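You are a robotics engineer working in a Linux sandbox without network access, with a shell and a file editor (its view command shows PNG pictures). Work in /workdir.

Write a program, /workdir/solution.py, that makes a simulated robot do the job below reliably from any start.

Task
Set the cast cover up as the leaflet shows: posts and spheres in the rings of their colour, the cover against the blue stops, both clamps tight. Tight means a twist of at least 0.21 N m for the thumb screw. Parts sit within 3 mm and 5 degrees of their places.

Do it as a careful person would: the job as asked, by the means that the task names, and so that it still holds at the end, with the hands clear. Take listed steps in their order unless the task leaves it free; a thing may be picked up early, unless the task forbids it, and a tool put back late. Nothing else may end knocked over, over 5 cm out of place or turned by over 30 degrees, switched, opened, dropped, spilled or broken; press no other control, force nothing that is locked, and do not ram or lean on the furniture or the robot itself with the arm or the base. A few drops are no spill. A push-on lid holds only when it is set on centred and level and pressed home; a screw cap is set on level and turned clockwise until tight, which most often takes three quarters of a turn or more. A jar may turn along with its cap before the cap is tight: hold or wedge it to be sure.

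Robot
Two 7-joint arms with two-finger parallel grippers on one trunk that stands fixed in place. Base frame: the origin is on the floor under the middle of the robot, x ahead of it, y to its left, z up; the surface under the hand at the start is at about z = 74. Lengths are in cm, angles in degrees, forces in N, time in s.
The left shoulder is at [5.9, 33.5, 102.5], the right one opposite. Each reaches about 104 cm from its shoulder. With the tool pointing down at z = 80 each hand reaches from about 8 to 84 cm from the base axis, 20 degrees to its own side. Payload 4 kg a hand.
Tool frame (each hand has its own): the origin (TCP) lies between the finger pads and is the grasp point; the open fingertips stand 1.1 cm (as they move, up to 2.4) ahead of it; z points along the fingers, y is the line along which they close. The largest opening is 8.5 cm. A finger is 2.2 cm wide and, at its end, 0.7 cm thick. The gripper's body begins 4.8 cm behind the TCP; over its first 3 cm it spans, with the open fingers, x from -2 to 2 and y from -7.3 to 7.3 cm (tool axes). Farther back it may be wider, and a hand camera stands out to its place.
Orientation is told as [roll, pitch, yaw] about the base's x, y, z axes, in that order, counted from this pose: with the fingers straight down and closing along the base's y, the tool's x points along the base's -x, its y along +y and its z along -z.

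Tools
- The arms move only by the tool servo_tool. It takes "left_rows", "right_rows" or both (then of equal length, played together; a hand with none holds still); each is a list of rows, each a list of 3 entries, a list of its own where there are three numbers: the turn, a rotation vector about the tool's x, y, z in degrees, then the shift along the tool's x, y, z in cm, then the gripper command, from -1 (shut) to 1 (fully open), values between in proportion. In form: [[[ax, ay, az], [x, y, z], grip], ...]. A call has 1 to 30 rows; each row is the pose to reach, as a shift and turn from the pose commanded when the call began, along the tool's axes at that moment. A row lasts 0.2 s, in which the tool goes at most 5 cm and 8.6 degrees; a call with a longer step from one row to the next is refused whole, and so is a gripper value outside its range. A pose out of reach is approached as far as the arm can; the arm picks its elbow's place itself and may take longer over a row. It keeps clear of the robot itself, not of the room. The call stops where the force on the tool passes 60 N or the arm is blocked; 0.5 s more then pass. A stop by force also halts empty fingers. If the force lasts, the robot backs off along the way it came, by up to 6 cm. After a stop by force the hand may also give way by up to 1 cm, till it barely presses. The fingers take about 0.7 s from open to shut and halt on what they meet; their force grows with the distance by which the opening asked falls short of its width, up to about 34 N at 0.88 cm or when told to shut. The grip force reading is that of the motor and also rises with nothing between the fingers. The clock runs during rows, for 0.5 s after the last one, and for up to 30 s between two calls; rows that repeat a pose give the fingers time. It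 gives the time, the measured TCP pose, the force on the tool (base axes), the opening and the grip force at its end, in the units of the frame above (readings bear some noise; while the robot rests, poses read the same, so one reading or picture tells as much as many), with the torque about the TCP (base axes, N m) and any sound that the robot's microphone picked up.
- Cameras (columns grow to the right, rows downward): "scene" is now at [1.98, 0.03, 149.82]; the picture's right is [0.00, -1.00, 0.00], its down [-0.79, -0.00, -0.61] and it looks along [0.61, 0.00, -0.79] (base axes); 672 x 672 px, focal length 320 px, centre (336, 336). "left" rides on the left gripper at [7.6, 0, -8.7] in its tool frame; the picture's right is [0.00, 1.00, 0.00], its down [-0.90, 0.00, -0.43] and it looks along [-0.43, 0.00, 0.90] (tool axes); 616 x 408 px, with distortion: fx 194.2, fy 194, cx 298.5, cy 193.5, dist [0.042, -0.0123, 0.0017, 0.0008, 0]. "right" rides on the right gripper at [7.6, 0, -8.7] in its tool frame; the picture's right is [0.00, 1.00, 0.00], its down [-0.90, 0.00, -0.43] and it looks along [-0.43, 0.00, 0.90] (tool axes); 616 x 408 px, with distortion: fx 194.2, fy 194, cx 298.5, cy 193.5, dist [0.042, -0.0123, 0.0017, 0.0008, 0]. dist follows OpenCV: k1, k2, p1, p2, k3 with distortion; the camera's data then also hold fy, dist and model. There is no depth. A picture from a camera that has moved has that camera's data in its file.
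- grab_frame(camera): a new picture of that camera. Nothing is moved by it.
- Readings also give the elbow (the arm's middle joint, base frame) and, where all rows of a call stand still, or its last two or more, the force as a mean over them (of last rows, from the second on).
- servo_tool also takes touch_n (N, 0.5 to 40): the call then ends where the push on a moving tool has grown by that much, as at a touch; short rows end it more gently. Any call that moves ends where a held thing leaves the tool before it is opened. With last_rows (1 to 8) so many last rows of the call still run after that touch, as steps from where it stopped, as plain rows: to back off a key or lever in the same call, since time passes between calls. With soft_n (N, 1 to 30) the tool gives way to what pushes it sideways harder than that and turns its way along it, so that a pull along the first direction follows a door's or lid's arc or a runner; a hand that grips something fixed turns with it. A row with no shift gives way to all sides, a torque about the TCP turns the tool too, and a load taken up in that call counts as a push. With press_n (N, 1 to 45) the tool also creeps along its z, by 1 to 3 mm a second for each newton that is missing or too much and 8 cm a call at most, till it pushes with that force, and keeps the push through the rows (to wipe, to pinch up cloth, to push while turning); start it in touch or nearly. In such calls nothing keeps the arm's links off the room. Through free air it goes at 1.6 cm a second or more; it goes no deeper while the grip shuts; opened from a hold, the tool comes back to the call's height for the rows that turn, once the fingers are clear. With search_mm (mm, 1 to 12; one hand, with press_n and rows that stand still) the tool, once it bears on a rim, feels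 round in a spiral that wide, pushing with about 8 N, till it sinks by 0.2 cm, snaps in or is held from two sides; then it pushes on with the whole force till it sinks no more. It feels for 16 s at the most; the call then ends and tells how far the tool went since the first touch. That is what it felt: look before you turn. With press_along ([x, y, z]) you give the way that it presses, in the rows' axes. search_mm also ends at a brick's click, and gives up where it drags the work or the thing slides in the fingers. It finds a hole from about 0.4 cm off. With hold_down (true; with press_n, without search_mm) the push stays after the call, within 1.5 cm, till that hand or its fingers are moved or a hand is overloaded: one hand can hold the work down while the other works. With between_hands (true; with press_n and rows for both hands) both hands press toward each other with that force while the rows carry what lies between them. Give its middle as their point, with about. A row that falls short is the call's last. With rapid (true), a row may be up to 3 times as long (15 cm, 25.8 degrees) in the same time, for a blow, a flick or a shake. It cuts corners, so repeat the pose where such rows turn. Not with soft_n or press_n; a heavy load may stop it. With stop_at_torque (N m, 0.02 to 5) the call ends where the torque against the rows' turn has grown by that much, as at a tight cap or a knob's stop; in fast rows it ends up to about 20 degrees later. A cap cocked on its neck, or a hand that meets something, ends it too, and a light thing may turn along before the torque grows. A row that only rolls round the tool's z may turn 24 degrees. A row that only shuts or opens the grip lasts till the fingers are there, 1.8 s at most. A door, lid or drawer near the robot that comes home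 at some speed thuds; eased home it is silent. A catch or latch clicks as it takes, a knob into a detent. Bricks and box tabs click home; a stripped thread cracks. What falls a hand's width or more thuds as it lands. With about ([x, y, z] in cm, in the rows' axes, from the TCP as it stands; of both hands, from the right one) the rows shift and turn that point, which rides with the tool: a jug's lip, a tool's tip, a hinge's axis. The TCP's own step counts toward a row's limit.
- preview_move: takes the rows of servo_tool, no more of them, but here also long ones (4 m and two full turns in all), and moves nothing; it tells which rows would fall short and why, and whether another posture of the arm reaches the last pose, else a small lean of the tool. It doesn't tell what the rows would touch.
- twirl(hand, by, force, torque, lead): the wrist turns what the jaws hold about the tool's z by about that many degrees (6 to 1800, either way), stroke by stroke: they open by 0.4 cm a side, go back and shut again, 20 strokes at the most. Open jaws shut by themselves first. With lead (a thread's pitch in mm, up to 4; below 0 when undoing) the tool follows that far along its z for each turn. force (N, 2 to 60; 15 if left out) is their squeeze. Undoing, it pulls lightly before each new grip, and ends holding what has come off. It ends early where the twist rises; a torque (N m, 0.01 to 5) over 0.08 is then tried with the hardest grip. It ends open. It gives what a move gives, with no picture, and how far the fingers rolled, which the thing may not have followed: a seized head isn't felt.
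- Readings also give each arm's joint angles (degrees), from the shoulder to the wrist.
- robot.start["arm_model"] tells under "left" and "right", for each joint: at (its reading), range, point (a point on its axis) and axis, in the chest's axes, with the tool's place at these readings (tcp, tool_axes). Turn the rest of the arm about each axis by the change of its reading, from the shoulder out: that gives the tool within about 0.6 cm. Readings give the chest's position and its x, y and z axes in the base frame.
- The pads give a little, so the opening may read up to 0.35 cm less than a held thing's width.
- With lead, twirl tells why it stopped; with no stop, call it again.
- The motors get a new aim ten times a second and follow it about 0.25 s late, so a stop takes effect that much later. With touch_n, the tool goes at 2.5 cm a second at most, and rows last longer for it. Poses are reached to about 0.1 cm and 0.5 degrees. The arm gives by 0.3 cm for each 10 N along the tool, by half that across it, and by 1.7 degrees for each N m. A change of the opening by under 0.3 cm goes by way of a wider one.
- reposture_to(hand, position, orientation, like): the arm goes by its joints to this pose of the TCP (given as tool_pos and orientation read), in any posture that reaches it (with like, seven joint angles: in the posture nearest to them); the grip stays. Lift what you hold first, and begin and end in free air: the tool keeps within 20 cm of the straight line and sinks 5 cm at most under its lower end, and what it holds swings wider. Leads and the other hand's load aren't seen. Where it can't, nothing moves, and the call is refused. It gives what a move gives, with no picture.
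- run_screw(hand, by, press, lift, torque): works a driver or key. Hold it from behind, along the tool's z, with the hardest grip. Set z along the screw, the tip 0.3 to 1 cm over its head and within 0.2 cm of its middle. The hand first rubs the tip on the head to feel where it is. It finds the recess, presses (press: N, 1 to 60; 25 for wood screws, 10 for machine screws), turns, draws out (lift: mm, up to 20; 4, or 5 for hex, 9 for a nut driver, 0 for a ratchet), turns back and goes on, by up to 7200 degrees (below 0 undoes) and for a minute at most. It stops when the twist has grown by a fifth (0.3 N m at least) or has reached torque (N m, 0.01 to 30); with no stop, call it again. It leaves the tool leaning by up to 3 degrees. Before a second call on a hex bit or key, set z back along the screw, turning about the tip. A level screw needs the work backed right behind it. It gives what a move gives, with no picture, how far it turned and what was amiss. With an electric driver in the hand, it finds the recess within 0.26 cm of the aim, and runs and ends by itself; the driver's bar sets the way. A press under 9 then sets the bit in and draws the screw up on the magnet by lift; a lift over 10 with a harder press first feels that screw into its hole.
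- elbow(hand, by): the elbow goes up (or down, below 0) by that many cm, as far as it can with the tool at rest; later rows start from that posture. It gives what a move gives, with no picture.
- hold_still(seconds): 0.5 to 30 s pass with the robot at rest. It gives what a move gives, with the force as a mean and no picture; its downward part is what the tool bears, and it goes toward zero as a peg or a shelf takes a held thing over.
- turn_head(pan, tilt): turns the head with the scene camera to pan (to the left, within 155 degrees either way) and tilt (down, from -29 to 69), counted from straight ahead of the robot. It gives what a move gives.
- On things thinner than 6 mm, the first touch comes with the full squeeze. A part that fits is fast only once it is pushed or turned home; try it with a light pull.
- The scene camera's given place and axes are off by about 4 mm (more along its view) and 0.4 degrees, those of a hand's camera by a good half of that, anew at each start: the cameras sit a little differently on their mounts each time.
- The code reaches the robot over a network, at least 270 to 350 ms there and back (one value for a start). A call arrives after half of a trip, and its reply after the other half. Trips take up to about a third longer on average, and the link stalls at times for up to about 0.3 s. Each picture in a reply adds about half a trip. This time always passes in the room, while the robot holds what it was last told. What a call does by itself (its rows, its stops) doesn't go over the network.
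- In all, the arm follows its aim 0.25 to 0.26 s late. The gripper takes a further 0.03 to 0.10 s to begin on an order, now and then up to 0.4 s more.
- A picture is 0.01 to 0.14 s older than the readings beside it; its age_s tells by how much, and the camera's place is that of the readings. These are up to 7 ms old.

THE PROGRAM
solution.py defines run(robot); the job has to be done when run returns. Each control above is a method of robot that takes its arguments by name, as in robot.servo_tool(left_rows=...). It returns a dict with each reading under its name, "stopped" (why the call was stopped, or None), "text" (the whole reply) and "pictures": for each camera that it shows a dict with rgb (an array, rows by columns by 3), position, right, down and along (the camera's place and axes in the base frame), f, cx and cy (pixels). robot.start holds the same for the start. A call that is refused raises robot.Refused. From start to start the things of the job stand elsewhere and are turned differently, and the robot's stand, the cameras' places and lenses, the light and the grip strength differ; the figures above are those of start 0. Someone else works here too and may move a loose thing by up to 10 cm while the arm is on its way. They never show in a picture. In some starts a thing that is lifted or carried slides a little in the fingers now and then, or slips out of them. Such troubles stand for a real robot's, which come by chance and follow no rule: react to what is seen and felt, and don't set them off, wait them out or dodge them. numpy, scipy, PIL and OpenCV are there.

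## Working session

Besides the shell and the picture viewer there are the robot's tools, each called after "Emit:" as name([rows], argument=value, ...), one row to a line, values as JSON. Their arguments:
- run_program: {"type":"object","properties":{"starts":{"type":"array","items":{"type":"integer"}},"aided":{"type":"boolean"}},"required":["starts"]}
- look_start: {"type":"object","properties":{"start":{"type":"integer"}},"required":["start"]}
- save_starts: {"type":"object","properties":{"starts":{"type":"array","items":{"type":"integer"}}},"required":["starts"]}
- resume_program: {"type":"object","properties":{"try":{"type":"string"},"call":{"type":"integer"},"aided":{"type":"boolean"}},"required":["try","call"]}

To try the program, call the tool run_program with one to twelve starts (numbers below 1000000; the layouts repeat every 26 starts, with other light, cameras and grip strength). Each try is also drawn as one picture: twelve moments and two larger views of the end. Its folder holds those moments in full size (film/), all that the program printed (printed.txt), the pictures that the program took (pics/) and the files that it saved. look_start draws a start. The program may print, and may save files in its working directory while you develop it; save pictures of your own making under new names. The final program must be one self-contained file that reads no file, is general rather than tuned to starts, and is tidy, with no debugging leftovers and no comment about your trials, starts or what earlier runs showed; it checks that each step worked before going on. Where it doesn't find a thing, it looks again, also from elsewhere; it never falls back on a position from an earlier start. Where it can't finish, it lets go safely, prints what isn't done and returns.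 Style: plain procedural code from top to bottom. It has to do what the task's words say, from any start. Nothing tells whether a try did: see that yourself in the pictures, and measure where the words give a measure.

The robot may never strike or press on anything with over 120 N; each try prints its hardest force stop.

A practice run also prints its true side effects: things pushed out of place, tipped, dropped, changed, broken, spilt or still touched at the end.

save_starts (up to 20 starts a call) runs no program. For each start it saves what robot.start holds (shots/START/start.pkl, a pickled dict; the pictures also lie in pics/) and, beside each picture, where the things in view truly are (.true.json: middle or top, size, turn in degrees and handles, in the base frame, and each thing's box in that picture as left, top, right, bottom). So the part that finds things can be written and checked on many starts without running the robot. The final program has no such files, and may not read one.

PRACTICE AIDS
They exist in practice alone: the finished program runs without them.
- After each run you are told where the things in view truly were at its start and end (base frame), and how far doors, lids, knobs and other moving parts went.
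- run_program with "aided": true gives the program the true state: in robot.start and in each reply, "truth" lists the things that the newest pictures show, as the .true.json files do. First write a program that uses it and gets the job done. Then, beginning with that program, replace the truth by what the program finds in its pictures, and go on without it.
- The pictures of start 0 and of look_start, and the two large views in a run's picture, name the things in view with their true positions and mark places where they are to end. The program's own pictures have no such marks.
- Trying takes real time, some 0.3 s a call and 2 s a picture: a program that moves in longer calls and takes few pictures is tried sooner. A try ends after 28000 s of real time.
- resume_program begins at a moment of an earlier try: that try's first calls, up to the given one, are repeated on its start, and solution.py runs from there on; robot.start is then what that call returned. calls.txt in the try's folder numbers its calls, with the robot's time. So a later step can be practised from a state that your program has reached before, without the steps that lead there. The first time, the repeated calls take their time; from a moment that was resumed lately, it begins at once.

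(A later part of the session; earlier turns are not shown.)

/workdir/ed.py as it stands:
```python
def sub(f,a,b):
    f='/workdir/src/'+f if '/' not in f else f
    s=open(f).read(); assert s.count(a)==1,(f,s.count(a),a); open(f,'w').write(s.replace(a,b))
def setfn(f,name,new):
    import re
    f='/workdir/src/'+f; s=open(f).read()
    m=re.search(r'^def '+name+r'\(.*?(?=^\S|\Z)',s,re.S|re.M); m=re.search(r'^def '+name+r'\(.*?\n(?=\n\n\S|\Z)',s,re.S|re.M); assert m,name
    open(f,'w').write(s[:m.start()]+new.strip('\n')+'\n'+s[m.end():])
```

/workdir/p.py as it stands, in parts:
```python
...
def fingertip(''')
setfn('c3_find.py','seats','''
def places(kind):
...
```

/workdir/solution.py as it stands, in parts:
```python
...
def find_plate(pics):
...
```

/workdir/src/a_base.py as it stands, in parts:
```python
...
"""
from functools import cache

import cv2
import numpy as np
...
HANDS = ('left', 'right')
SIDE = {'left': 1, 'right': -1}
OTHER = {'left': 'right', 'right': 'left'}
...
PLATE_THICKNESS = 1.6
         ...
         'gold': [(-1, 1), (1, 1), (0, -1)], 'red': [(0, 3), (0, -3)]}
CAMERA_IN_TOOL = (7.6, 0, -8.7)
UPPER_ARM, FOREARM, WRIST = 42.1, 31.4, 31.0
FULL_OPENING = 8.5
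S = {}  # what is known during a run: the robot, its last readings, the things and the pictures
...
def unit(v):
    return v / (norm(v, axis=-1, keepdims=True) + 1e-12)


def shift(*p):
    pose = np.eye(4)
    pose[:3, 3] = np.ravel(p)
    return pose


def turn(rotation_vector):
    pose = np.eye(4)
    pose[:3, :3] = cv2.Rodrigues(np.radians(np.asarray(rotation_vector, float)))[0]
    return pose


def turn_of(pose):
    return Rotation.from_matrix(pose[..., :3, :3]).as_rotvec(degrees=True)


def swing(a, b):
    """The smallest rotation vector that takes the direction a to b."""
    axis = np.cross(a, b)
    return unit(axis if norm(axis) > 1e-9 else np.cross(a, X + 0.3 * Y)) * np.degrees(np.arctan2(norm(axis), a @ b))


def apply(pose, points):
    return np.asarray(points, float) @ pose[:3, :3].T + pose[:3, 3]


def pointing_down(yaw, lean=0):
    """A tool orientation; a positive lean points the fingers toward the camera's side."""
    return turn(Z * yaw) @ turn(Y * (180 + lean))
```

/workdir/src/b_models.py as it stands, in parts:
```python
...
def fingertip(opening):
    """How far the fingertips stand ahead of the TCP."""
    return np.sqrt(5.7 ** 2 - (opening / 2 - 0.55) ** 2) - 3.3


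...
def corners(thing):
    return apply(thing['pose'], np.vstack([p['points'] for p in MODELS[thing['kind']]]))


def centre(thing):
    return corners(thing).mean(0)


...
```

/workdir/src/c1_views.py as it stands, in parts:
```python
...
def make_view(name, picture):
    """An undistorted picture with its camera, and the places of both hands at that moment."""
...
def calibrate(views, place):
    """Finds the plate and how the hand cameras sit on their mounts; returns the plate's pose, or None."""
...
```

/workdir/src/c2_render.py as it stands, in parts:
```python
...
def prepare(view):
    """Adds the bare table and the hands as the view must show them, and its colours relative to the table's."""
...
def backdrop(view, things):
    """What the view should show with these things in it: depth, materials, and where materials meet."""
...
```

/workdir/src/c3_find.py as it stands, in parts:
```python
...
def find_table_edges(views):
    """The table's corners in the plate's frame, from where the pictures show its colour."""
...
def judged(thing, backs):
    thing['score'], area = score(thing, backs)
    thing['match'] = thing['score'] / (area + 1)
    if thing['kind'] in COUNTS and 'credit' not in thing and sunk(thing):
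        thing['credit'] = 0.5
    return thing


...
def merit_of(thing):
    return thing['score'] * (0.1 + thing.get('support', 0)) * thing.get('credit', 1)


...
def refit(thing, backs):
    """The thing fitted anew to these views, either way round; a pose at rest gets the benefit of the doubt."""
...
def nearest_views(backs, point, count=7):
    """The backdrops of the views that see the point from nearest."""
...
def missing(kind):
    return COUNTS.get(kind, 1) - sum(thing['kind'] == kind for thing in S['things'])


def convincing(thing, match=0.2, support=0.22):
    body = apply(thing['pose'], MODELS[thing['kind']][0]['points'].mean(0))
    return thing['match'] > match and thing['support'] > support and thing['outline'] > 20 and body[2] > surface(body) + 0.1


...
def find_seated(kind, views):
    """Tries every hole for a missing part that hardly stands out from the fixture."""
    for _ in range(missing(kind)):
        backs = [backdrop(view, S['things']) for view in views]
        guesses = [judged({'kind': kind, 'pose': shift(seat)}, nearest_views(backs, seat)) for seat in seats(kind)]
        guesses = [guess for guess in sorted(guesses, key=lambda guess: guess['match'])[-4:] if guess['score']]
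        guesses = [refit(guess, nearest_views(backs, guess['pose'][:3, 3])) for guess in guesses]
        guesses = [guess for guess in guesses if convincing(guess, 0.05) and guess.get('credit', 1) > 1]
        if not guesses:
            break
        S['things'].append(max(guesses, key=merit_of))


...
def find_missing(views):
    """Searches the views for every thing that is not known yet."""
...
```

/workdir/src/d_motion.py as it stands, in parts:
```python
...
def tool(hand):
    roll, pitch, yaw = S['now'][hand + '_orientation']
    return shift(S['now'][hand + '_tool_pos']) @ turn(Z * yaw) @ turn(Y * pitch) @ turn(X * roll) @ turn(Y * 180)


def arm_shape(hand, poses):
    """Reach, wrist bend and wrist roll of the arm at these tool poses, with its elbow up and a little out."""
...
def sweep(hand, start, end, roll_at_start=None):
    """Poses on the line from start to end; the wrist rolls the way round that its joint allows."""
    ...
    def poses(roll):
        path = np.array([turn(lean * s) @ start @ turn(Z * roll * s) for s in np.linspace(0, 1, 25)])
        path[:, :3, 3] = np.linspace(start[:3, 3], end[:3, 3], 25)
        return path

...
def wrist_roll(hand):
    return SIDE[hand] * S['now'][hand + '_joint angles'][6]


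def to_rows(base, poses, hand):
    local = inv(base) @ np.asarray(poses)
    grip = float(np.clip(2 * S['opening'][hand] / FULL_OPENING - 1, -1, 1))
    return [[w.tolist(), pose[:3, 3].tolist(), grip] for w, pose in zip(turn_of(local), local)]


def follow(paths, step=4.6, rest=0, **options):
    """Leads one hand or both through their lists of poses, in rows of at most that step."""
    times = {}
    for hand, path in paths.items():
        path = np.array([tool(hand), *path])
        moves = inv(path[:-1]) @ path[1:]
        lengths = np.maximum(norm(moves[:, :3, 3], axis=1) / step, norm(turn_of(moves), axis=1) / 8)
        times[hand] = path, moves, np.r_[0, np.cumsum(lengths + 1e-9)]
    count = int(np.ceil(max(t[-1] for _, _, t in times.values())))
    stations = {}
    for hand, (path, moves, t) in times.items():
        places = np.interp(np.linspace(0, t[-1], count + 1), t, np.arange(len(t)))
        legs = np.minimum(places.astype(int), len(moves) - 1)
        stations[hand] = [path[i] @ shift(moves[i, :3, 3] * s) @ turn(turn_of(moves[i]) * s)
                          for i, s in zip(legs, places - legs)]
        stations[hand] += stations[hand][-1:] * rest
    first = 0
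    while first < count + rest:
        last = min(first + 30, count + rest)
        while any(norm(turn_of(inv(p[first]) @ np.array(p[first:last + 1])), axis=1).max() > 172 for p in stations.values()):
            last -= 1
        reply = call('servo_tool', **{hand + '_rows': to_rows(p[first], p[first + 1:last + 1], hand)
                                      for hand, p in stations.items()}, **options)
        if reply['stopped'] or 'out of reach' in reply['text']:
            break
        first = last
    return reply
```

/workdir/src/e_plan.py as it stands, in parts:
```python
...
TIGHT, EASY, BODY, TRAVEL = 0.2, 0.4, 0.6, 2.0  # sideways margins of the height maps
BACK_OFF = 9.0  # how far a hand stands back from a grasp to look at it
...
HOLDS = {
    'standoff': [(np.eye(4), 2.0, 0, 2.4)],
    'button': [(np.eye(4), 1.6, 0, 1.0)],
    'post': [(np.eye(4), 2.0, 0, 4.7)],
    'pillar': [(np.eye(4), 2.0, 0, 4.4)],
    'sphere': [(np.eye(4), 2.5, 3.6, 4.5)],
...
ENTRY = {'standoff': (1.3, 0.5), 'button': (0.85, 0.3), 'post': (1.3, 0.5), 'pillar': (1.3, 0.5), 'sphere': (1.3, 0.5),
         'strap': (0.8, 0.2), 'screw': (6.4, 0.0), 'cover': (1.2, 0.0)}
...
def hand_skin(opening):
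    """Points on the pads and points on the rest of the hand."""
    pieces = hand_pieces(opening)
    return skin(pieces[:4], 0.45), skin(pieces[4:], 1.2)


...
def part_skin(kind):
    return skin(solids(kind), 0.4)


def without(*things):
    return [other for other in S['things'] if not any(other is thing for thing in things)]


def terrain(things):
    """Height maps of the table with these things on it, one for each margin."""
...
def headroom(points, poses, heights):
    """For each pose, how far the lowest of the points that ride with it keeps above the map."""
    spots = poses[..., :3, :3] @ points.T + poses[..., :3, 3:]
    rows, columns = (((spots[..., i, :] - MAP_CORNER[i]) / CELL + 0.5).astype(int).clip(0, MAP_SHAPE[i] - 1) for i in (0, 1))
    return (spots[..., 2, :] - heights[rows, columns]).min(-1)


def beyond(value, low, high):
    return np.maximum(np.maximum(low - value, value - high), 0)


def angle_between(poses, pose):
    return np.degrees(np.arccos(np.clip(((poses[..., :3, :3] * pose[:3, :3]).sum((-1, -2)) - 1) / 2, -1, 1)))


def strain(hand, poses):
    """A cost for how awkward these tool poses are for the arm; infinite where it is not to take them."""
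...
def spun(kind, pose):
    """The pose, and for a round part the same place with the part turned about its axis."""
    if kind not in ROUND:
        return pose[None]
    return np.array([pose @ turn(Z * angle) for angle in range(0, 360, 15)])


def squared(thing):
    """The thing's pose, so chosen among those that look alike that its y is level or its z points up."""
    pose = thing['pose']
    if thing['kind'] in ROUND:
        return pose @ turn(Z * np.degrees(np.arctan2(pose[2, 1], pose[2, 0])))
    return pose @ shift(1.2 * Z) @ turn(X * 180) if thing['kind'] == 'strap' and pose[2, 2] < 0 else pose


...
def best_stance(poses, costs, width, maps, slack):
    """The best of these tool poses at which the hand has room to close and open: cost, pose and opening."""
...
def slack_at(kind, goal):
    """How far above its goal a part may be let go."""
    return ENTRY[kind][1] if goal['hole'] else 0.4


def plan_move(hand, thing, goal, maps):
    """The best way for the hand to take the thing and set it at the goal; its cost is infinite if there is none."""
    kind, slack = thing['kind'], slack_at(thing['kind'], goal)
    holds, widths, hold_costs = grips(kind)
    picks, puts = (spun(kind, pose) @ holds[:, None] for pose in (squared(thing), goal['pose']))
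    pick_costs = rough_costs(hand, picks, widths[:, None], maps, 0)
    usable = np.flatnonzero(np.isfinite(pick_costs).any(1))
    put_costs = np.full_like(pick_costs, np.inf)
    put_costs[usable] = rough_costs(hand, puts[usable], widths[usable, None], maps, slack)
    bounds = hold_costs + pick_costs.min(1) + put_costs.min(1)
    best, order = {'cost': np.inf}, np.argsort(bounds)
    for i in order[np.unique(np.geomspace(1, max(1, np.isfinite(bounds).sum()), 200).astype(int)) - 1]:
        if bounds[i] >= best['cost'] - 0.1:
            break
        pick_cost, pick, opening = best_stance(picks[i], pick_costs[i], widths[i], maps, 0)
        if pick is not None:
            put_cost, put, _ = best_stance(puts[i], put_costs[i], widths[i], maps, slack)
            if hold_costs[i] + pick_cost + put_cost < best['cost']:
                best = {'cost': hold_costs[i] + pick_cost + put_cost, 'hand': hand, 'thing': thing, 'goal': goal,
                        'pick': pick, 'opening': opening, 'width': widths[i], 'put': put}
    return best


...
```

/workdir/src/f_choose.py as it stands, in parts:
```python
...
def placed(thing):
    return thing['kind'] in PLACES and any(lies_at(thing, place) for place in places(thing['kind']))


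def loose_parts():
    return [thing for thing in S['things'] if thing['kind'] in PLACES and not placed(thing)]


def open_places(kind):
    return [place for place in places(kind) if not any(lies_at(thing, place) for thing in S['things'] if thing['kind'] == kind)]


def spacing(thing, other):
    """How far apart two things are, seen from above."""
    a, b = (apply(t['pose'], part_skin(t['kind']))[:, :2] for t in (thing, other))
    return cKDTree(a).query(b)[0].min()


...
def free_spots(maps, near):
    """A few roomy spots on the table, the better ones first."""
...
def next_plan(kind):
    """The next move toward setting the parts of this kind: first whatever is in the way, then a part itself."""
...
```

```bash
cd /workdir; export OMP_NUM_THREADS=1; mv src/x_survey.py old/; cat > src/g_travel.py <<'E'


# ---------------------------------------------------------------- travelling clear of everything

HAND_BALLS = np.array([(0, 0, -1, 5), (0, 0, -8, 7.5), (7, 0, -11, 4.5), (2, 0, -16, 7), (0, 0, -24, 6), (0, 0, -32, 7)])
REST_POSTURE = [-20, 25, -45, 100, 20, 70, 70]


def hands_apart(poses, other):
    """The least room between a hand at any of these poses and the other hand."""
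    balls = (np.reshape(poses, (-1, 4, 4))[:, :3] @ np.c_[HAND_BALLS[:, :3], np.ones(len(HAND_BALLS))].T).transpose(0, 2, 1)
    return (norm(balls[:, :, None] - apply(other, HAND_BALLS[:, :3]), axis=-1) - HAND_BALLS[:, 3, None] - HAND_BALLS[:, 3]).min()


def carried(hand):
    """Points on the hand and on what it holds, in the tool frame."""
    points = list(hand_skin(round(max(S['opening'][hand], S['now'][hand + '_width']), 0)))
    if S['load'] and S['load']['hand'] == hand:
        points.append(apply(S['load']['grip'], part_skin(S['load']['kind'])))
    return np.vstack(points)


def route(hand, target):
    """Poses that lead to the target as low as is safe: straight, or bowed toward the robot if that is much lower."""
    heights, points, routes = terrain(S['things'])[TRAVEL], carried(hand), []
    for bow in 0, 10, 20:
        poses = sweep(hand, tool(hand), target, wrist_roll(hand))
        poses[:, 0, 3] -= bow * np.sin(np.linspace(0, np.pi, len(poses))) ** 0.5
        needed = poses[:, 2, 3] + np.maximum(0, 1.5 - headroom(points, poses, heights))
        needed[1:-1] = np.max([needed[:-2], needed[1:-1], needed[2:]], axis=0)
        needed = np.minimum(np.maximum.accumulate(needed), np.maximum.accumulate(needed[::-1])[::-1])
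        lift = (needed - poses[:, 2, 3]).max()
        poses[:, 2, 3] = needed
        routes.append((lift + bow + 2 * beyond(arm_shape(hand, poses)[0], 30, 70).max(), poses))
    return min(routes, key=lambda option: option[0])[1]


def pose_error(hand, target):
    return norm(target[:3, 3] - tool(hand)[:3, 3]), angle_between(tool(hand), target)


def settle(hand, target, tries=3, within=0.08):
    """Corrects the hand's pose until it is at the target; tells whether it came near it."""
    for _ in range(tries):
        distance, angle = pose_error(hand, target)
        if (distance < within and angle < 8 * within) or follow({hand: [target]}, rest=1)['stopped']:
            break
    distance, angle = pose_error(hand, target)
    return distance < 0.5 + within and angle < 4


def travel(hand, poses, target):
    for path in [poses[0]], poses, [target]:
        if len(path) > 1 or pose_error(hand, path[0])[0] > 0.7:
            if follow({hand: path})['stopped']:
                return False
    return settle(hand, target, within=0.5)


def home(hand):
    return shift(44, S['plate'][1, 3] + SIDE[hand] * 42, 99) @ pointing_down(SIDE[hand] * 135)


def go(hand, target):
    """Takes the hand to the target over everything on the table; the other hand makes way if it has to."""
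    poses, other = route(hand, target), OTHER[hand]
    if hands_apart([*poses, target], tool(other)) < 3:
        travel(other, route(other, home(other)), home(other))
    if travel(hand, poses, target):
        return True
    S['failures'].append((hand, target))
    return False


def unwind(hand):
    """Brings the arm back to its plain posture, high above the table."""
    follow({hand: [shift(Z * max(0, 100 - tool(hand)[2, 3])) @ tool(hand)]})
    call('reposture_to', hand=hand, position=[40, SIDE[hand] * 30, 100], orientation=[0, 0, SIDE[hand] * 90], like=REST_POSTURE)


# ---------------------------------------------------------------- looking

# Survey stations of the left camera: x and y from the plate, yaw and lean. The right one mirrors them in another order.
STATIONS = [(0, 26, 90, 35), (-7, 10, 170, 0), (-7, 30, 180, 0), (-2, 47, 180, 0), (3, 33, 200, 0), (16, 46, 180, 10),
            (14, 29, 180, 15), (14, 9, 180, 15), (3, 13, 170, 0)]
RIGHT_ORDER = (0, 2, 1, 8, 7, 6, 5, 4, 3)


def snap(hand):
    return make_view(hand, call('grab_frame', camera=hand)['pictures'][hand])


def survey(middle):
    """Pictures of the whole table from both hands; each new survey stands a little elsewhere."""
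    offset = np.array([(0, 0), (4, 4), (-3, 2), (2, -2)][S['surveys'] % 4])
    S['surveys'] += 1
    views = []
    for hand in sorted(HANDS, key=lambda hand: SIDE[hand] * tool(hand)[1, 3]):
        S['opening'][hand] = FULL_OPENING
        unwind(hand)
    for pair in zip(STATIONS, [STATIONS[i] for i in RIGHT_ORDER]):
        paths = {}
        for hand, (x, y, yaw, lean) in zip(HANDS, pair):
            camera = shift(np.clip(middle[0] + x + offset[0], 36, middle[0] + 16), middle[1] + SIDE[hand] * (y + offset[1]), 100)
            paths[hand] = sweep(hand, tool(hand), camera @ pointing_down(SIDE[hand] * yaw, lean) @ shift(-CAMERA_IN_TOOL), wrist_roll(hand))
        follow(paths, rest=1)
        views += [snap(hand) for hand in HANDS]
    return views


def revise(things, views, trust=0.0):
    """Fits these things anew to the views, and forgets those that are not there any more.

    With trust, a thing keeps its pose unless another one is better by that share.
    """
    for thing in things:
        backs = nearest_views([backdrop(view, without(thing)) for view in views], centre(thing))
        if not backs:
            continue
        known = judged(fit({'kind': thing['kind'], 'pose': thing['pose']}, backs, 0.01 * FLAT, (2,)), backs)
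        found = refit(thing, backs) if known['outline'] > 20 else known
        if convincing(found) and norm(centre(found) - centre(thing)) < 3:
            if not trust or merit_of(found) > (1.2 + trust) * known['score'] * (0.1 + known['support']):
                thing['pose'] = found['pose']
        elif known['match'] < -0.1 and known['outline'] > 20:
            S['things'] = without(thing)


def search():
    """Surveys the table anew, checks what is known and looks for what is missing."""
    views = [prepare(view) for view in survey(S['plate'][:2, 3])]
    revise(loose_parts(), views, trust=0.2)
    find_missing(views)


def inspect(thing, hand, stance):
    """Two close pictures of the thing, the last from this stance; tells whether it is still known."""
    aside = stance[:3, 1] * (1, 1, 0) * 7
    beside = min((shift(side * aside) @ stance for side in (1, -1)),
                 key=lambda pose: min(strain(hand, pose), 50) + 0.05 * norm((pose - tool(hand))[:3, 3]))
    beside = shift(Z * max(0, 1.5 - headroom(carried(hand), beside, terrain(S['things'])[TRAVEL]))) @ beside
    views = []
    for pose in beside, stance:
        go(hand, pose)
        views.append(prepare(snap(hand)))
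    revise([thing], views)
    revise([other for other in loose_parts() if other is not thing and spacing(thing, other) < 4], views, trust=0.15)
    thing['inspected'] = True
    if any(missing(kind) for kind in COUNTS):
        find_missing(views)
    return any(other is thing for other in S['things'])


def watch(hand, point, poses):
    """Sets the other hand's camera beside the point, clear of the hand's poses; tells whether it got there."""
    other, heights = OTHER[hand], terrain(S['things'])[TRAVEL]
    best, best_cost = None, 12
    for yaw, distance, height in product(range(0, 360, 15), (21, 26), (96, 99)):
        facing = pointing_down(yaw, 56)
        toward = unit(facing[:3, 2] * (1, 1, 0))
        pose = shift(*(point - distance * toward)[:2], height) @ facing @ shift(-CAMERA_IN_TOOL)
        cost = (strain(other, pose) + 2 * (1 - abs(toward @ poses[0][:3, 1])) + 0.2 * (distance - 21) + 0.2 * (height - 96)
                + 3 * beyond(SIDE[other] * toward[1], -1, -0.5) + 0.01 * angle_between(tool(other), pose))
        if cost < best_cost and hands_apart(poses, pose) > 3.5 and headroom(carried(other), pose, heights) > 1:
            best, best_cost = pose, cost
    return best is not None and (max(pose_error(other, best)) < 3 or go(other, best))
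E
cat > src/h_handle.py <<'E'


# ---------------------------------------------------------------- picking up and setting down

def set_fingers(hand, opening):
    S['opening'][hand] = opening
    call('servo_tool', **{hand + '_rows': to_rows(tool(hand), [tool(hand)], hand)})


def holding():
    """Whether the load is still between the fingers; if not, it counts as missing from now on."""
    load = S['load']
    if load and abs(S['now'][load['hand'] + '_width'] - load['width']) > 0.45:
        S['load'] = None
    return S['load'] is not None


def withdraw(hand, opening):
    """Opens the fingers and draws them back along their own line."""
    set_fingers(hand, opening)
    S['load'] = None
    follow({hand: [tool(hand) @ shift(-BACK_OFF * Z)]})


def reach_for(hand, pose, opening):
    """Brings the open fingers along their own line to the pose; tells whether they got there untouched."""
    S['opening'][hand] = opening
    if not go(hand, pose @ shift(-BACK_OFF * Z)):
        return False
    near = pose @ shift(-4 * Z)
    if not follow({hand: [near]}, step=2.5, rest=1)['stopped'] and settle(hand, near):
        if not follow({hand: [pose]}, step=0.5, touch_n=6)['stopped'] or pose_error(hand, pose)[0] < 0.3:
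            return True
    follow({hand: [pose @ shift(-BACK_OFF * Z)]})
    return False


def centred(grip, kind):
    """A part's pose in the tool frame once the closing pads have centred and squared it."""
    frames = np.array([grip @ frame for frame, _, _, _ in HOLDS[kind]])
    frame = frames[(abs(frames[:, 1, 1]) - 0.001 * norm(frames[:, :3, 3], axis=1)).argmax()]
    _, _, low, high = HOLDS[kind][0]
    middle = apply(frame, (low + high) / 2 * Z)
    tilt = swing(frame[:3, 1], np.sign(frame[1, 1]) * Y) if kind == 'strap' else swing(frame[:3, 2], frame[:3, 2] * (1, 0, 1))
    return shift(middle * (1, 0, 1)) @ turn(tilt) @ shift(-middle) @ grip


def pick_up(plan):
    """Grasps the thing as planned and lifts it clear; tells whether it is in the hand."""
    hand, thing = plan['hand'], plan['thing']
    if not reach_for(hand, plan['pick'], plan['opening']):
        return False
    set_fingers(hand, 0)
    S['load'] = {'hand': hand, 'kind': thing['kind'], 'width': plan['width'],
                 'grip': centred(inv(tool(hand)) @ squared(thing), thing['kind'])}
    if holding():
        rise = 2.5 + (thing['kind'] == 'screw') * thing['pose'][2, 2]
        stuck = follow({hand: [shift(rise * Z) @ tool(hand)]}, step=0.5, touch_n=22)['stopped']
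        if stuck and holding() and thing['kind'] == 'screw' and tool(hand)[2, 2] < -0.98:
            stuck = not unscrew(hand)
        if holding() and not stuck:
            S['things'] = without(thing)
            return True
    withdraw(hand, plan['opening'])
    return False


def unscrew(hand):
    """Turns a screw out of its thread; tells whether it came free."""
    call('twirl', hand=hand, by=-1800, lead=-1.25)
    return holding()


def measure_grip(hands):
    """Corrects where the load sits in the fingers, from the pictures of these hands."""
    load = S['load']
    pose = tool(load['hand'])
    backs = [backdrop(prepare(snap(hand)), S['things']) for hand in hands]
    x, y, z = pose[:3, :3].T
    freedom = np.array([np.r_[0.3 * x, 0, 0, 0], np.r_[0.03 * y, 0, 0, 0], np.r_[0.3 * z, 0, 0, 0],
                        np.r_[0, 0, 0, 6 * y], np.r_[0, 0, 0, 0.7 * x], np.r_[0, 0, 0, (6 if load['kind'] == 'cover' else 0.7) * z]])
    guesses = [{'kind': load['kind'], 'pose': shift(-sag * Z) @ pose @ turn(Y * angle) @ load['grip'], 'credit': 1 / (1 + 0.1 * sag + 0.005 * abs(angle))}
               for sag in (0, 0.7) for angle in (0, -15, 15)]
    found = max((judged(fit(guess, backs, freedom), backs) for guess in guesses), key=merit_of)
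    if found['support'] > 0.15 and found['match'] > 0:
        load['grip'] = inv(pose) @ found['pose']


def stance_at(goal, near):
    """The tool pose that sets the load at the goal, as like this one as may be, and the opening to let go with."""
    load, maps = S['load'], terrain(S['things'])
    kind, pose = load['kind'], goal['pose']
    if kind in ROUND:
        held = near @ load['grip']
        pose = shift(pose[:3, 3] - held[:3, 3]) @ held
        pose[:3, :3] = turn(swing(held[:3, 2], goal['pose'][:3, 2]))[:3, :3] @ held[:3, :3]
    poses = spun(kind, pose) @ inv(load['grip'])
    costs = np.minimum(strain(load['hand'], poses), 20) + angle_between(poses, near) / 15
    return best_stance(poses, costs, load['width'], maps, slack_at(kind, goal) + 0.2)[1:]


def above(pose):
    """The tool pose raised so far that the load is in plain view and clear of everything."""
    load = S['load']
    lowest = apply(pose @ load['grip'], part_skin(load['kind']))[:, 2].min()
    room = headroom(carried(load['hand']), pose, terrain(S['things'])[TRAVEL])
    return shift(Z * max(S['plate'][2, 3] + 8.5 - lowest, 1.7 - room)) @ pose


def feel_for_hole(hand, force=8):
    down = (tool(hand)[:3, :3].T @ -Z).tolist()
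    follow({hand: [tool(hand)]}, rest=2, press_n=force, press_along=down, search_mm=5)


def push_in(hand, pose, kind):
    """Lowers the load into its hole, feeling for it if it lands on the rim; tells whether it went in."""
    depth = ENTRY[kind][0]
    if not settle(hand, shift(Z * (depth + 1.3)) @ pose):
        return False
    follow({hand: [shift(Z * depth) @ pose, shift(-0.3 * Z) @ pose]}, step=0.35, touch_n=8, soft_n=2)
    if holding() and tool(hand)[2, 3] - pose[2, 3] > depth - 0.4:
        feel_for_hole(hand)
    return holding() and tool(hand)[2, 3] - pose[2, 3] < depth - 0.35


def push_screw_in(hand, pose):
    """Lowers the screw through its strap until its tip stands in the thread; tells whether it got there."""
    load = S['load']
    origin = (pose @ load['grip'])[:3, 3]
    holes = [apply(strap['pose'], SCREW_REACH * X) for strap in S['things'] if strap['kind'] == 'strap']
    aside = min((hole - origin for hole in holes), key=norm) * (1, 1, 0)
    if not push_in(hand, shift(aside + 5.1 * Z) @ pose, 'post'):
        return False
    follow({hand: [shift(2 * Z) @ pose]}, step=0.5, touch_n=8, soft_n=3)
    follow({hand: [pose]}, step=0.3, touch_n=8, soft_n=2)
    return holding() and tool(hand)[2, 3] - pose[2, 3] < 1.1


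def slide_to_stops(hand, pose):
    """Lowers the cover a little short of its stops and slides it up to them; tells whether it got there."""
    inward = S['plate'][:3, :3] @ (X + Y)
    start = shift(-0.45 * inward) @ pose
    if not settle(hand, shift(2.5 * Z) @ start):
        return False
    follow({hand: [shift(0.3 * Z) @ start]}, step=0.5, touch_n=6)
    if tool(hand)[2, 3] - pose[2, 3] > 0.7:
        return False
    settle(hand, shift(0.3 * Z) @ pose, within=0.05)
    follow({hand: [shift(-0.3 * Z) @ pose]}, step=0.2, touch_n=6)
    return holding()


def lay_down(hand, pose):
    if not settle(hand, shift(2 * Z) @ pose, within=0.3):
        return False
    follow({hand: [shift(-0.1 * Z) @ pose]}, step=0.4, touch_n=5)
    return holding()


def set_down(goal, pose):
    """Carries the load to the goal and lets go of it there; returns the thing as it should now lie, or None."""
    hand, kind = S['load']['hand'], S['load']['kind']
    for _ in range(3):
        if not go(hand, above(pose)) or not holding():
            return None
        watched = goal['hole'] and watch(hand, goal['pose'][:3, 3], [tool(hand), pose, pose @ shift(-BACK_OFF * Z)])
        measure_grip(HANDS if watched else [hand])
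        pose, opening = stance_at(goal, pose)
        if pose is None or (pose_error(hand, above(pose))[1] > 12 and not go(hand, above(pose))):
            return None
        if not goal['hole']:
            done = lay_down(hand, pose)
        elif kind == 'cover':
            done = slide_to_stops(hand, pose)
        else:
            done = push_screw_in(hand, pose) if kind == 'screw' else push_in(hand, pose, kind)
        if not holding():
            return None
        if done:
            height = (tool(hand) @ S['load']['grip'])[2, 3] - goal['pose'][2, 3]
            withdraw(hand, opening)
            thing = {'kind': kind, 'pose': shift(Z * height * (kind == 'screw')) @ goal.get('rest', goal['pose'])}
            S['things'].append(thing)
            revise([thing], [prepare(snap(seeing)) for seeing in (HANDS if watched else [hand])], trust=0.1 * (kind in ROUND))
            return thing
        follow({hand: [above(pose)]})
    return None


def put_aside():
    """Lays the load down on a free spot of the table."""
    load = S['load']
    thing = {'kind': load['kind'], 'pose': tool(load['hand']) @ load['grip']}
    for spot, _ in free_spots(terrain(S['things']), centre(thing)):
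        pose = shift(spot - np.r_[centre(thing)[:2], corners(thing)[:, 2].min()]) @ tool(load['hand'])
        pose = shift(Z * max(0, S['table'] + 0.2 - apply(pose, carried(load['hand']))[:, 2].min())) @ pose
        if strain(load['hand'], pose) < np.inf and go(load['hand'], above(pose)):
            break
    else:
        pose = shift(Z * (S['table'] - corners(thing)[:, 2].min())) @ tool(load['hand'])
    follow({load['hand']: [pose]}, step=0.5, touch_n=5)
    withdraw(load['hand'], load['width'] + 1.5)


def move_part(plan):
    """Looks closely at the part, then picks it up and sets it down as planned."""
    hand, thing, goal = plan['hand'], plan['thing'], plan['goal']
    S['hand'], S['opening'][hand] = hand, plan['opening']
    if not inspect(thing, hand, plan['pick'] @ shift(-BACK_OFF * Z)):
        return
    checked = plan_move(hand, thing, goal, terrain(without(thing)), plan['pick'])
    if checked['cost'] > plan['cost'] + 2 or placed(thing):
        return
    if not pick_up(checked):
        S['failures'].append((hand, checked['pick']))
        return
    if set_down(goal, checked['put']) is None:
        S['failures'].append((hand, checked['put']))
        if holding():
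            put_aside()


def tighten(screw):
    """Twirls the thumb screw down until it resists with more than the twist asked for."""
    maps, options = terrain(without(screw)), []
    poses = spun('screw', shift(apply(screw['pose'], 1.1 * Z))) @ pointing_down(0) @ shift(-fingertip(3.0) * Z)
    for hand in HANDS:
        costs = strain(hand, poses) + (arm_shape(hand, poses)[2] / 90) ** 2
        options.append((*best_stance(poses, costs, 3.0, maps, 0), hand))
    _, pose, opening, hand = min(options, key=lambda option: option[0])
    if pose is None or not reach_for(hand, pose, 4.8):
        return
    for _ in range(4):
        reply = call('twirl', hand=hand, by=1800, lead=1.25, torque=0.3)
        if 'twist' in reply['text']:
            screw['tight'] = True
            break
    withdraw(hand, 4.8)


# ---------------------------------------------------------------- the job

def find_everything():
    """Finds the plate, calibrates the cameras on it and finds the things; tells whether the plate was found."""
    first = [make_view(name, picture) for name, picture in S['now']['pictures'].items()]
    place = find_plate(first)
    for _ in range(3):
        views = survey((52, 0) if place is None else place)
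        place = find_plate(views) if place is None else place
        S['plate'] = None if place is None else calibrate(views + [view for view in first if view['name'] in HANDS], place)
        if S['plate'] is not None:
            break
        place = None
    else:
        return False
    S['table'], S['things'] = S['plate'][2, 3] - PLATE_THICKNESS, [{'kind': 'plate', 'pose': S['plate']}]
    S['edges'] = np.array([[-19, -55], [40, 55]])
    S['edges'] = find_table_edges([prepare(view) for view in views])
    find_missing([prepare(view) for view in views])
    return True


def next_step():
    """The kind of part that the leaflet's first unfinished step is about, or None."""
    for kind in PLACES:
        if open_places(kind) or (kind == 'screw' and slack_screws()):
            return kind


def slack_screws():
    return [thing for thing in S['things'] if thing['kind'] == 'screw' and placed(thing) and not thing.get('tight')]


def work():
    lost = 0
    for _ in range(70):
        kind = next_step()
        if kind is None:
            return
        count = sum(map(missing, (*COUNTS, *FIXTURES)))
        if count > lost or (missing(kind) and not any(thing['kind'] == kind for thing in loose_parts())):
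            if S['surveys'] > 9:
                return
            search()
            lost = sum(map(missing, (*COUNTS, *FIXTURES)))
        elif kind == 'screw' and slack_screws():
            tighten(slack_screws()[0])
        else:
            plan = next_plan(kind)
            if plan['cost'] == np.inf:
                return
            move_part(plan)


def run(robot):
    start = robot.start
    S.clear()
    S.update(robot=robot, now=start, things=[], load=None, failures=[], surveys=0, hand='left', tan={},
             opening=dict.fromkeys(HANDS, FULL_OPENING), mounts={name: np.eye(4) for name in start['pictures']},
             shoulder={hand: np.add(start['chest position'], start['arm_model'][hand]['point'][1]) for hand in HANDS})
    if not find_everything():
        print('Not done: the fixture plate was not found.')
        return
    work()
    for hand in HANDS:
        go(hand, home(hand))
    print('Done.' if next_step() is None else f'Not done: the leaflet\'s steps from the {next_step()} on.')
E
cat > src/x_debug.py <<'E'


# ---- development logging
import pickle as _pk, time as _time, traceback as _tb
_LOG = open('log.txt', 'w'); _N = [0]; _T0 = _time.time(); _REC = open('rec.pkl', 'wb')
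np.set_printoptions(suppress=True, linewidth=220, precision=2)
def _log(*a):
    print('%3d %6.1f' % (_N[0], S['now']['clock']), *a, file=_LOG, flush=True)
def _rel(p):
    return (np.array(p) - S['plate'][:3, 3]).round(2) if S.get('plate') is not None else np.round(p, 2)
def _tilt(p): return float(np.degrees(np.arccos(np.clip(p[2, 2], -1, 1))))
def _state():
    return {k: v for k, v in S.items() if k not in ('robot', 'now')} | {'now': {k: v for k, v in S['now'].items() if k not in ('pictures', 'arm_model')}}
def _rec(tag, **k):
    _pk.dump(dict(tag=tag, n=_N[0], S=_state(), **k), _REC); _REC.flush()
_call = call
def call(name, **a):
    _N[0] += 1
    try:
        r = _call(name, **a)
    except Exception as e:
        _log('REFUSED', name, e); raise
    if name == 'grab_frame':
        p = r['pictures'][a['camera']]; S['truth'] = r.get('truth')
        _pk.dump(dict(tag='pic', n=_N[0], hand=a['camera'], pic={k: v for k, v in p.items() if k != 'rgb'}, truth=r.get('truth'), now=_state()['now']), _REC)
        return r
    hs = [h for h in HANDS if h + '_rows' in a or a.get('hand') == h]
    opts = {k: v for k, v in a.items() if 'rows' not in k and k not in ('hand', 'like', 'press_along', 'position', 'orientation')}
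    txt = ' | '.join(l for l in r['text'].split('\n') if not any(l.startswith(k) for k in ('clock', 'left_', 'right_', 'chest', 'head')))[:330]
    for h in hs:
        _log('    .', name[:5], h[0], len(a.get(h + '_rows', [])), opts or '', _rel(r[h + '_tool_pos']), 'w%.2f' % r[h + '_width'], 'F', np.round(r[h + '_wrist_force']).astype(int), 'Tz%.2f' % r[h + '_torque'][2], 'J', np.round(r[h + '_joint angles']).astype(int), r['stopped'] or '', txt)
    return r
_snap = snap
def snap(hand):
    v = _snap(hand); v['n'] = _N[0]; return v
def _truth(kind, pose):
    names = {'standoff': 'standoff', 'rest button': 'button', 'stop post': 'post', 'datum sphere': 'sphere', 'heel pillar': 'pillar', 'clamp strap': 'strap', 'cast gearbox cover': 'cover', 'thumb screw': 'screw'}
    P = np.vstack([p['points'] for p in MODELS[kind]]); c = apply(pose, (P.min(0) + P.max(0)) / 2)
    m = min((x for x in S.get('truth') or [] if names.get(x['name']) == kind), key=lambda x: norm(c - x['centre']), default=None)
    return '' if m is None or norm(c - m['centre']) > 3 else 'ERR %s true tilt %s' % ((c - m['centre']).round(2), m['tilt'])
def _wrap(name, before=None, after=None):
    f = globals()[name]
    def g(*a, **k):
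        t = _time.time(); x = before(*a, **k) if before else None
        r = f(*a, **k)
        if after: after(r, x, _time.time() - t, *a, **k)
        return r
    globals()[name] = g
def _desc(t): return '%s %s t%.0f' % (t['kind'], _rel(t['pose'][:3, 3]), _tilt(t['pose']))
def _lean(p): return float(np.degrees(np.arccos(np.clip(-p[2, 2], -1, 1))) * np.sign(p[2, 0] + 1e-9))
def _b_rev(things, views, trust=0):
    _rec('revise', ids=[[o is t for o in S['things']].index(True) for t in things], views=[v.get('n') for v in views], trust=trust); return [t['pose'] for t in things]
def _a_rev(r, old, dt, things, views, trust=0):
    for t, p in zip(things, old):
        gone = not any(o is t for o in S['things'])
        if len(things) < 4 or gone or t['pose'] is not p:
            _log('  revise', _desc(t), 'GONE' if gone else 'kept' if t['pose'] is p else 'moved %s' % (centre(t) - centre({'kind': t['kind'], 'pose': p})).round(2), 'placed' * placed(t), _truth(t['kind'], t['pose']), '%.1fs' % dt)
_wrap('revise', _b_rev, _a_rev)
def _b_fm(views):
    _rec('find', views=[v.get('n') for v in views]); return list(S['things'])
def _a_fm(r, old, dt, views):
    for t in S['things']:
        if not any(o is t for o in old): _log('  found', _desc(t), 'm%.2f s%.2f' % (t['match'], t['support']))
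    _log('FIND %.0fs missing' % dt, {k: missing(k) for k in (*COUNTS, *FIXTURES) if missing(k)})
_wrap('find_missing', _b_fm, _a_fm)
def _a_np(p, x, dt, kind):
    if p['cost'] == np.inf: _log('PLAN', kind, 'NONE')
    else: _log('PLAN', _desc(p['thing']), p['hand'], 'to', _rel(p['goal']['pose'][:3, 3]), 'cost %.1f lean %.0f %.0f gap %.2f %.1fs' % (p['cost'], _lean(p['pick']), _lean(p['put']), (p['opening'] - p['width']) / 2, dt))
_wrap('next_plan', lambda kind: _rec('plan', kind=kind), _a_np)
def _b_mg(hands):
    return S['load']['grip'], _N[0], dict(S['load'])
def _a_mg(r, x, dt, hands):
    l = S['load']; T = tool(l['hand']); a, b = T @ x[0], T @ l['grip']; tip = Z * MODELS[l['kind']][-1]['points'][:, 2].min() * (l['kind'] in ROUND)
    _rec('grip', before=x[2], views=list(range(x[1] + 1, _N[0] + 1)))
    _log('  grip', len(hands), 'tip moved', (apply(b, tip) - apply(a, tip)).round(2), 'turned', turn_of(b @ inv(a)).round(1), 'prior', _truth(l['kind'], a), 'fit', _truth(l['kind'], b))
_wrap('measure_grip', _b_mg, _a_mg)
_wrap('pick_up', None, lambda r, x, dt, p: _log('  pick', 'ok' if r else 'FAILED', 'lean %.0f' % _lean(p['pick']), 'gap %.2f' % ((p['opening'] - p['width']) / 2)))
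for _n in ('push_in', 'push_screw_in', 'slide_to_stops', 'lay_down'):
    _wrap(_n, None, lambda r, x, dt, hand, pose, *a, _n=_n: _log('  ' + _n, 'ok' if r else 'FAILED', 'off', (tool(hand) - pose)[:3, 3].round(2)))
_wrap('feel_for_hole', lambda *a, **k: _log('  FEEL'))
_wrap('put_aside', lambda *a, **k: _log('  PUT ASIDE'))
_wrap('search', lambda *a, **k: _log('SEARCH'))
_wrap('tighten', lambda s: _log('TIGHTEN', _desc(s)))
_wrap('go', None, lambda r, x, dt, hand, t: r or _log('  GO FAILED', hand, _rel(t[:3, 3]), np.round(pose_error(hand, t), 1), np.round(arm_shape(hand, t))))
_wrap('watch', None, lambda r, x, dt, *a: r or _log('  NO WATCH'))
_run = run
def run(robot):
    try:
        _run(robot)
    except Exception:
        _LOG.write(_tb.format_exc()); _LOG.flush(); print(_tb.format_exc()[-700:])
    _rec('end'); _log('END real %.0f s' % (_time.time() - _T0), next_step()); _REC.close()
E
python - <<'E'
from ed import *
sub('a_base.py',"from functools import cache\n","from functools import cache\nfrom itertools import product\n")
sub('a_base.py',"CAMERA_IN_TOOL = (7.6, 0, -8.7)","CAMERA_IN_TOOL = np.array([7.6, 0, -8.7])")
sub('e_plan.py','''def plan_move(hand, thing, goal, maps):
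    """The best way for the hand to take the thing and set it at the goal; its cost is infinite if there is none."""''','''def plan_move(hand, thing, goal, maps, like=None):
    """The best way for the hand to take the thing and set it at the goal; its cost is infinite if there is none."""''')
sub('e_plan.py',"    usable = np","    if like is not None:\n        pick_costs += np.minimum(angle_between(picks, like) / 30, 1)\n    usable = np")
sub('c3_find.py',"""def convincing(thing, match=0.2, support=0.22):
    body = apply(thing['pose'], MODELS[thing['kind']][0]['points'].mean(0))
    return thing['match'] > match and thing['support'] > support and""","""def convincing(thing):
    body = apply(thing['pose'], MODELS[thing['kind']][0]['points'].mean(0))
    match = 0.05 if thing.get('credit', 1) > 1 else 0.2
    return thing['match'] > match and thing['support'] > 0.22 and""")
sub('c3_find.py',"convincing(guess, 0.05) and","convincing(guess) and")
sub('d_motion.py',"count = int(np.ceil(max(t[-1] for _, _, t in times.values())))","count = max(1, int(np.ceil(max(t[-1] for _, _, t in times.values()))))")
sub('d_motion.py',"np.linspace(0, 1, 25)","np.linspace(0, 1, 33)")
sub('d_motion.py',"end[:3, 3], 25)","end[:3, 3], 33)")
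E
sed -i '/^def plan_part/,/^def goals_for/{/^def goals_for/!d}' src/f_choose.py
cat > mk.sh <<'E'
#!/bin/bash
cd /workdir
if [ "$1" = final ]; then cat src/[a-w]*.py > solution.py; else cat src/[a-x]*.py > solution.py; fi
python -m py_compile solution.py && wc -l solution.py
E
chmod +x mk.sh; ./mk.sh; ls runs/011_start1/pics | head -8; head -c 600 runs/011_start1/calls.txt; python - <<'E'
import pickle
st,O=pickle.load(open('/workdir/runs/011_start1/survey.pkl','rb')); print(O[3]['r']['text'])
E
```

```text
1804 solution.py
000_left.json
000_left.png
000_right.json
000_right.png
000_scene.json
000_scene.png
005_left.json
005_left.png
1 4.6 s reposture_to
2 9.8 s reposture_to
3 11.9 s servo_tool
4 12.4 s grab_frame
5 12.9 s grab_frame
6 17.1 s servo_tool
7 17.4 s grab_frame
8 18.1 s grab_frame
9 20.4 s servo_tool
10 20.9 s grab_frame
11 21.4 s grab_frame
12 23.3 s servo_tool
13 23.8 s grab_frame
14 24.3 s grab_frame
15 26.5 s servo_tool
16 26.9 s grab_frame
17 27.4 s grab_frame
18 30.7 s servo_tool
19 31.1 s grab_frame
20 31.7 s grab_frame
21 34.5 s servo_tool
22 35.0 s grab_frame
23 35.5 s grab_frame
clock: 17.1
left_tool_pos: [30.65, 18.14, 91.24]
left_orientation: [-0.6, 0.3, 169.5]
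left_wrist_force: [-0.3, 0.5, -0.2]
left_torque: [-0.01, -0.05, -0.02]
left_width: 8.5
left_gripper_force: 0.0
left_joint angles: [26.9, 8.6, -5.1, 125.6, 2.0, 45.7, -22.9]
left_elbow: [11.53, 30.44, 144.05]
right_tool_pos: [30.29, -27.34, 91.31]
right_orientation: [-0.1, 0.0, 179.9]
right_wrist_force: [0.0, 0.0, -0.4]
right_torque: [0.0, -0.02, 0.01]
right_width: 8.53
right_gripper_force: 0.0
right_joint angles: [-9.9, 4.7, -23.9, 130.7, 2.5, 45.1, -15.7]
right_elbow: [8.94, -34.18, 144.67]
left joints allow a turn about the tool's z of: [290.0, -160.0]
right joints allow a turn about the tool's z of: [160.0, -290.0]
chest position: [-0.01, -0.0, 102.48]
chest axes: [[1.0, 0.0, 0.0], [0.0, 1.0, 0.0], [0.0, 0.0, 1.0]]
head pan, tilt: [-0.3, 61.7]
```

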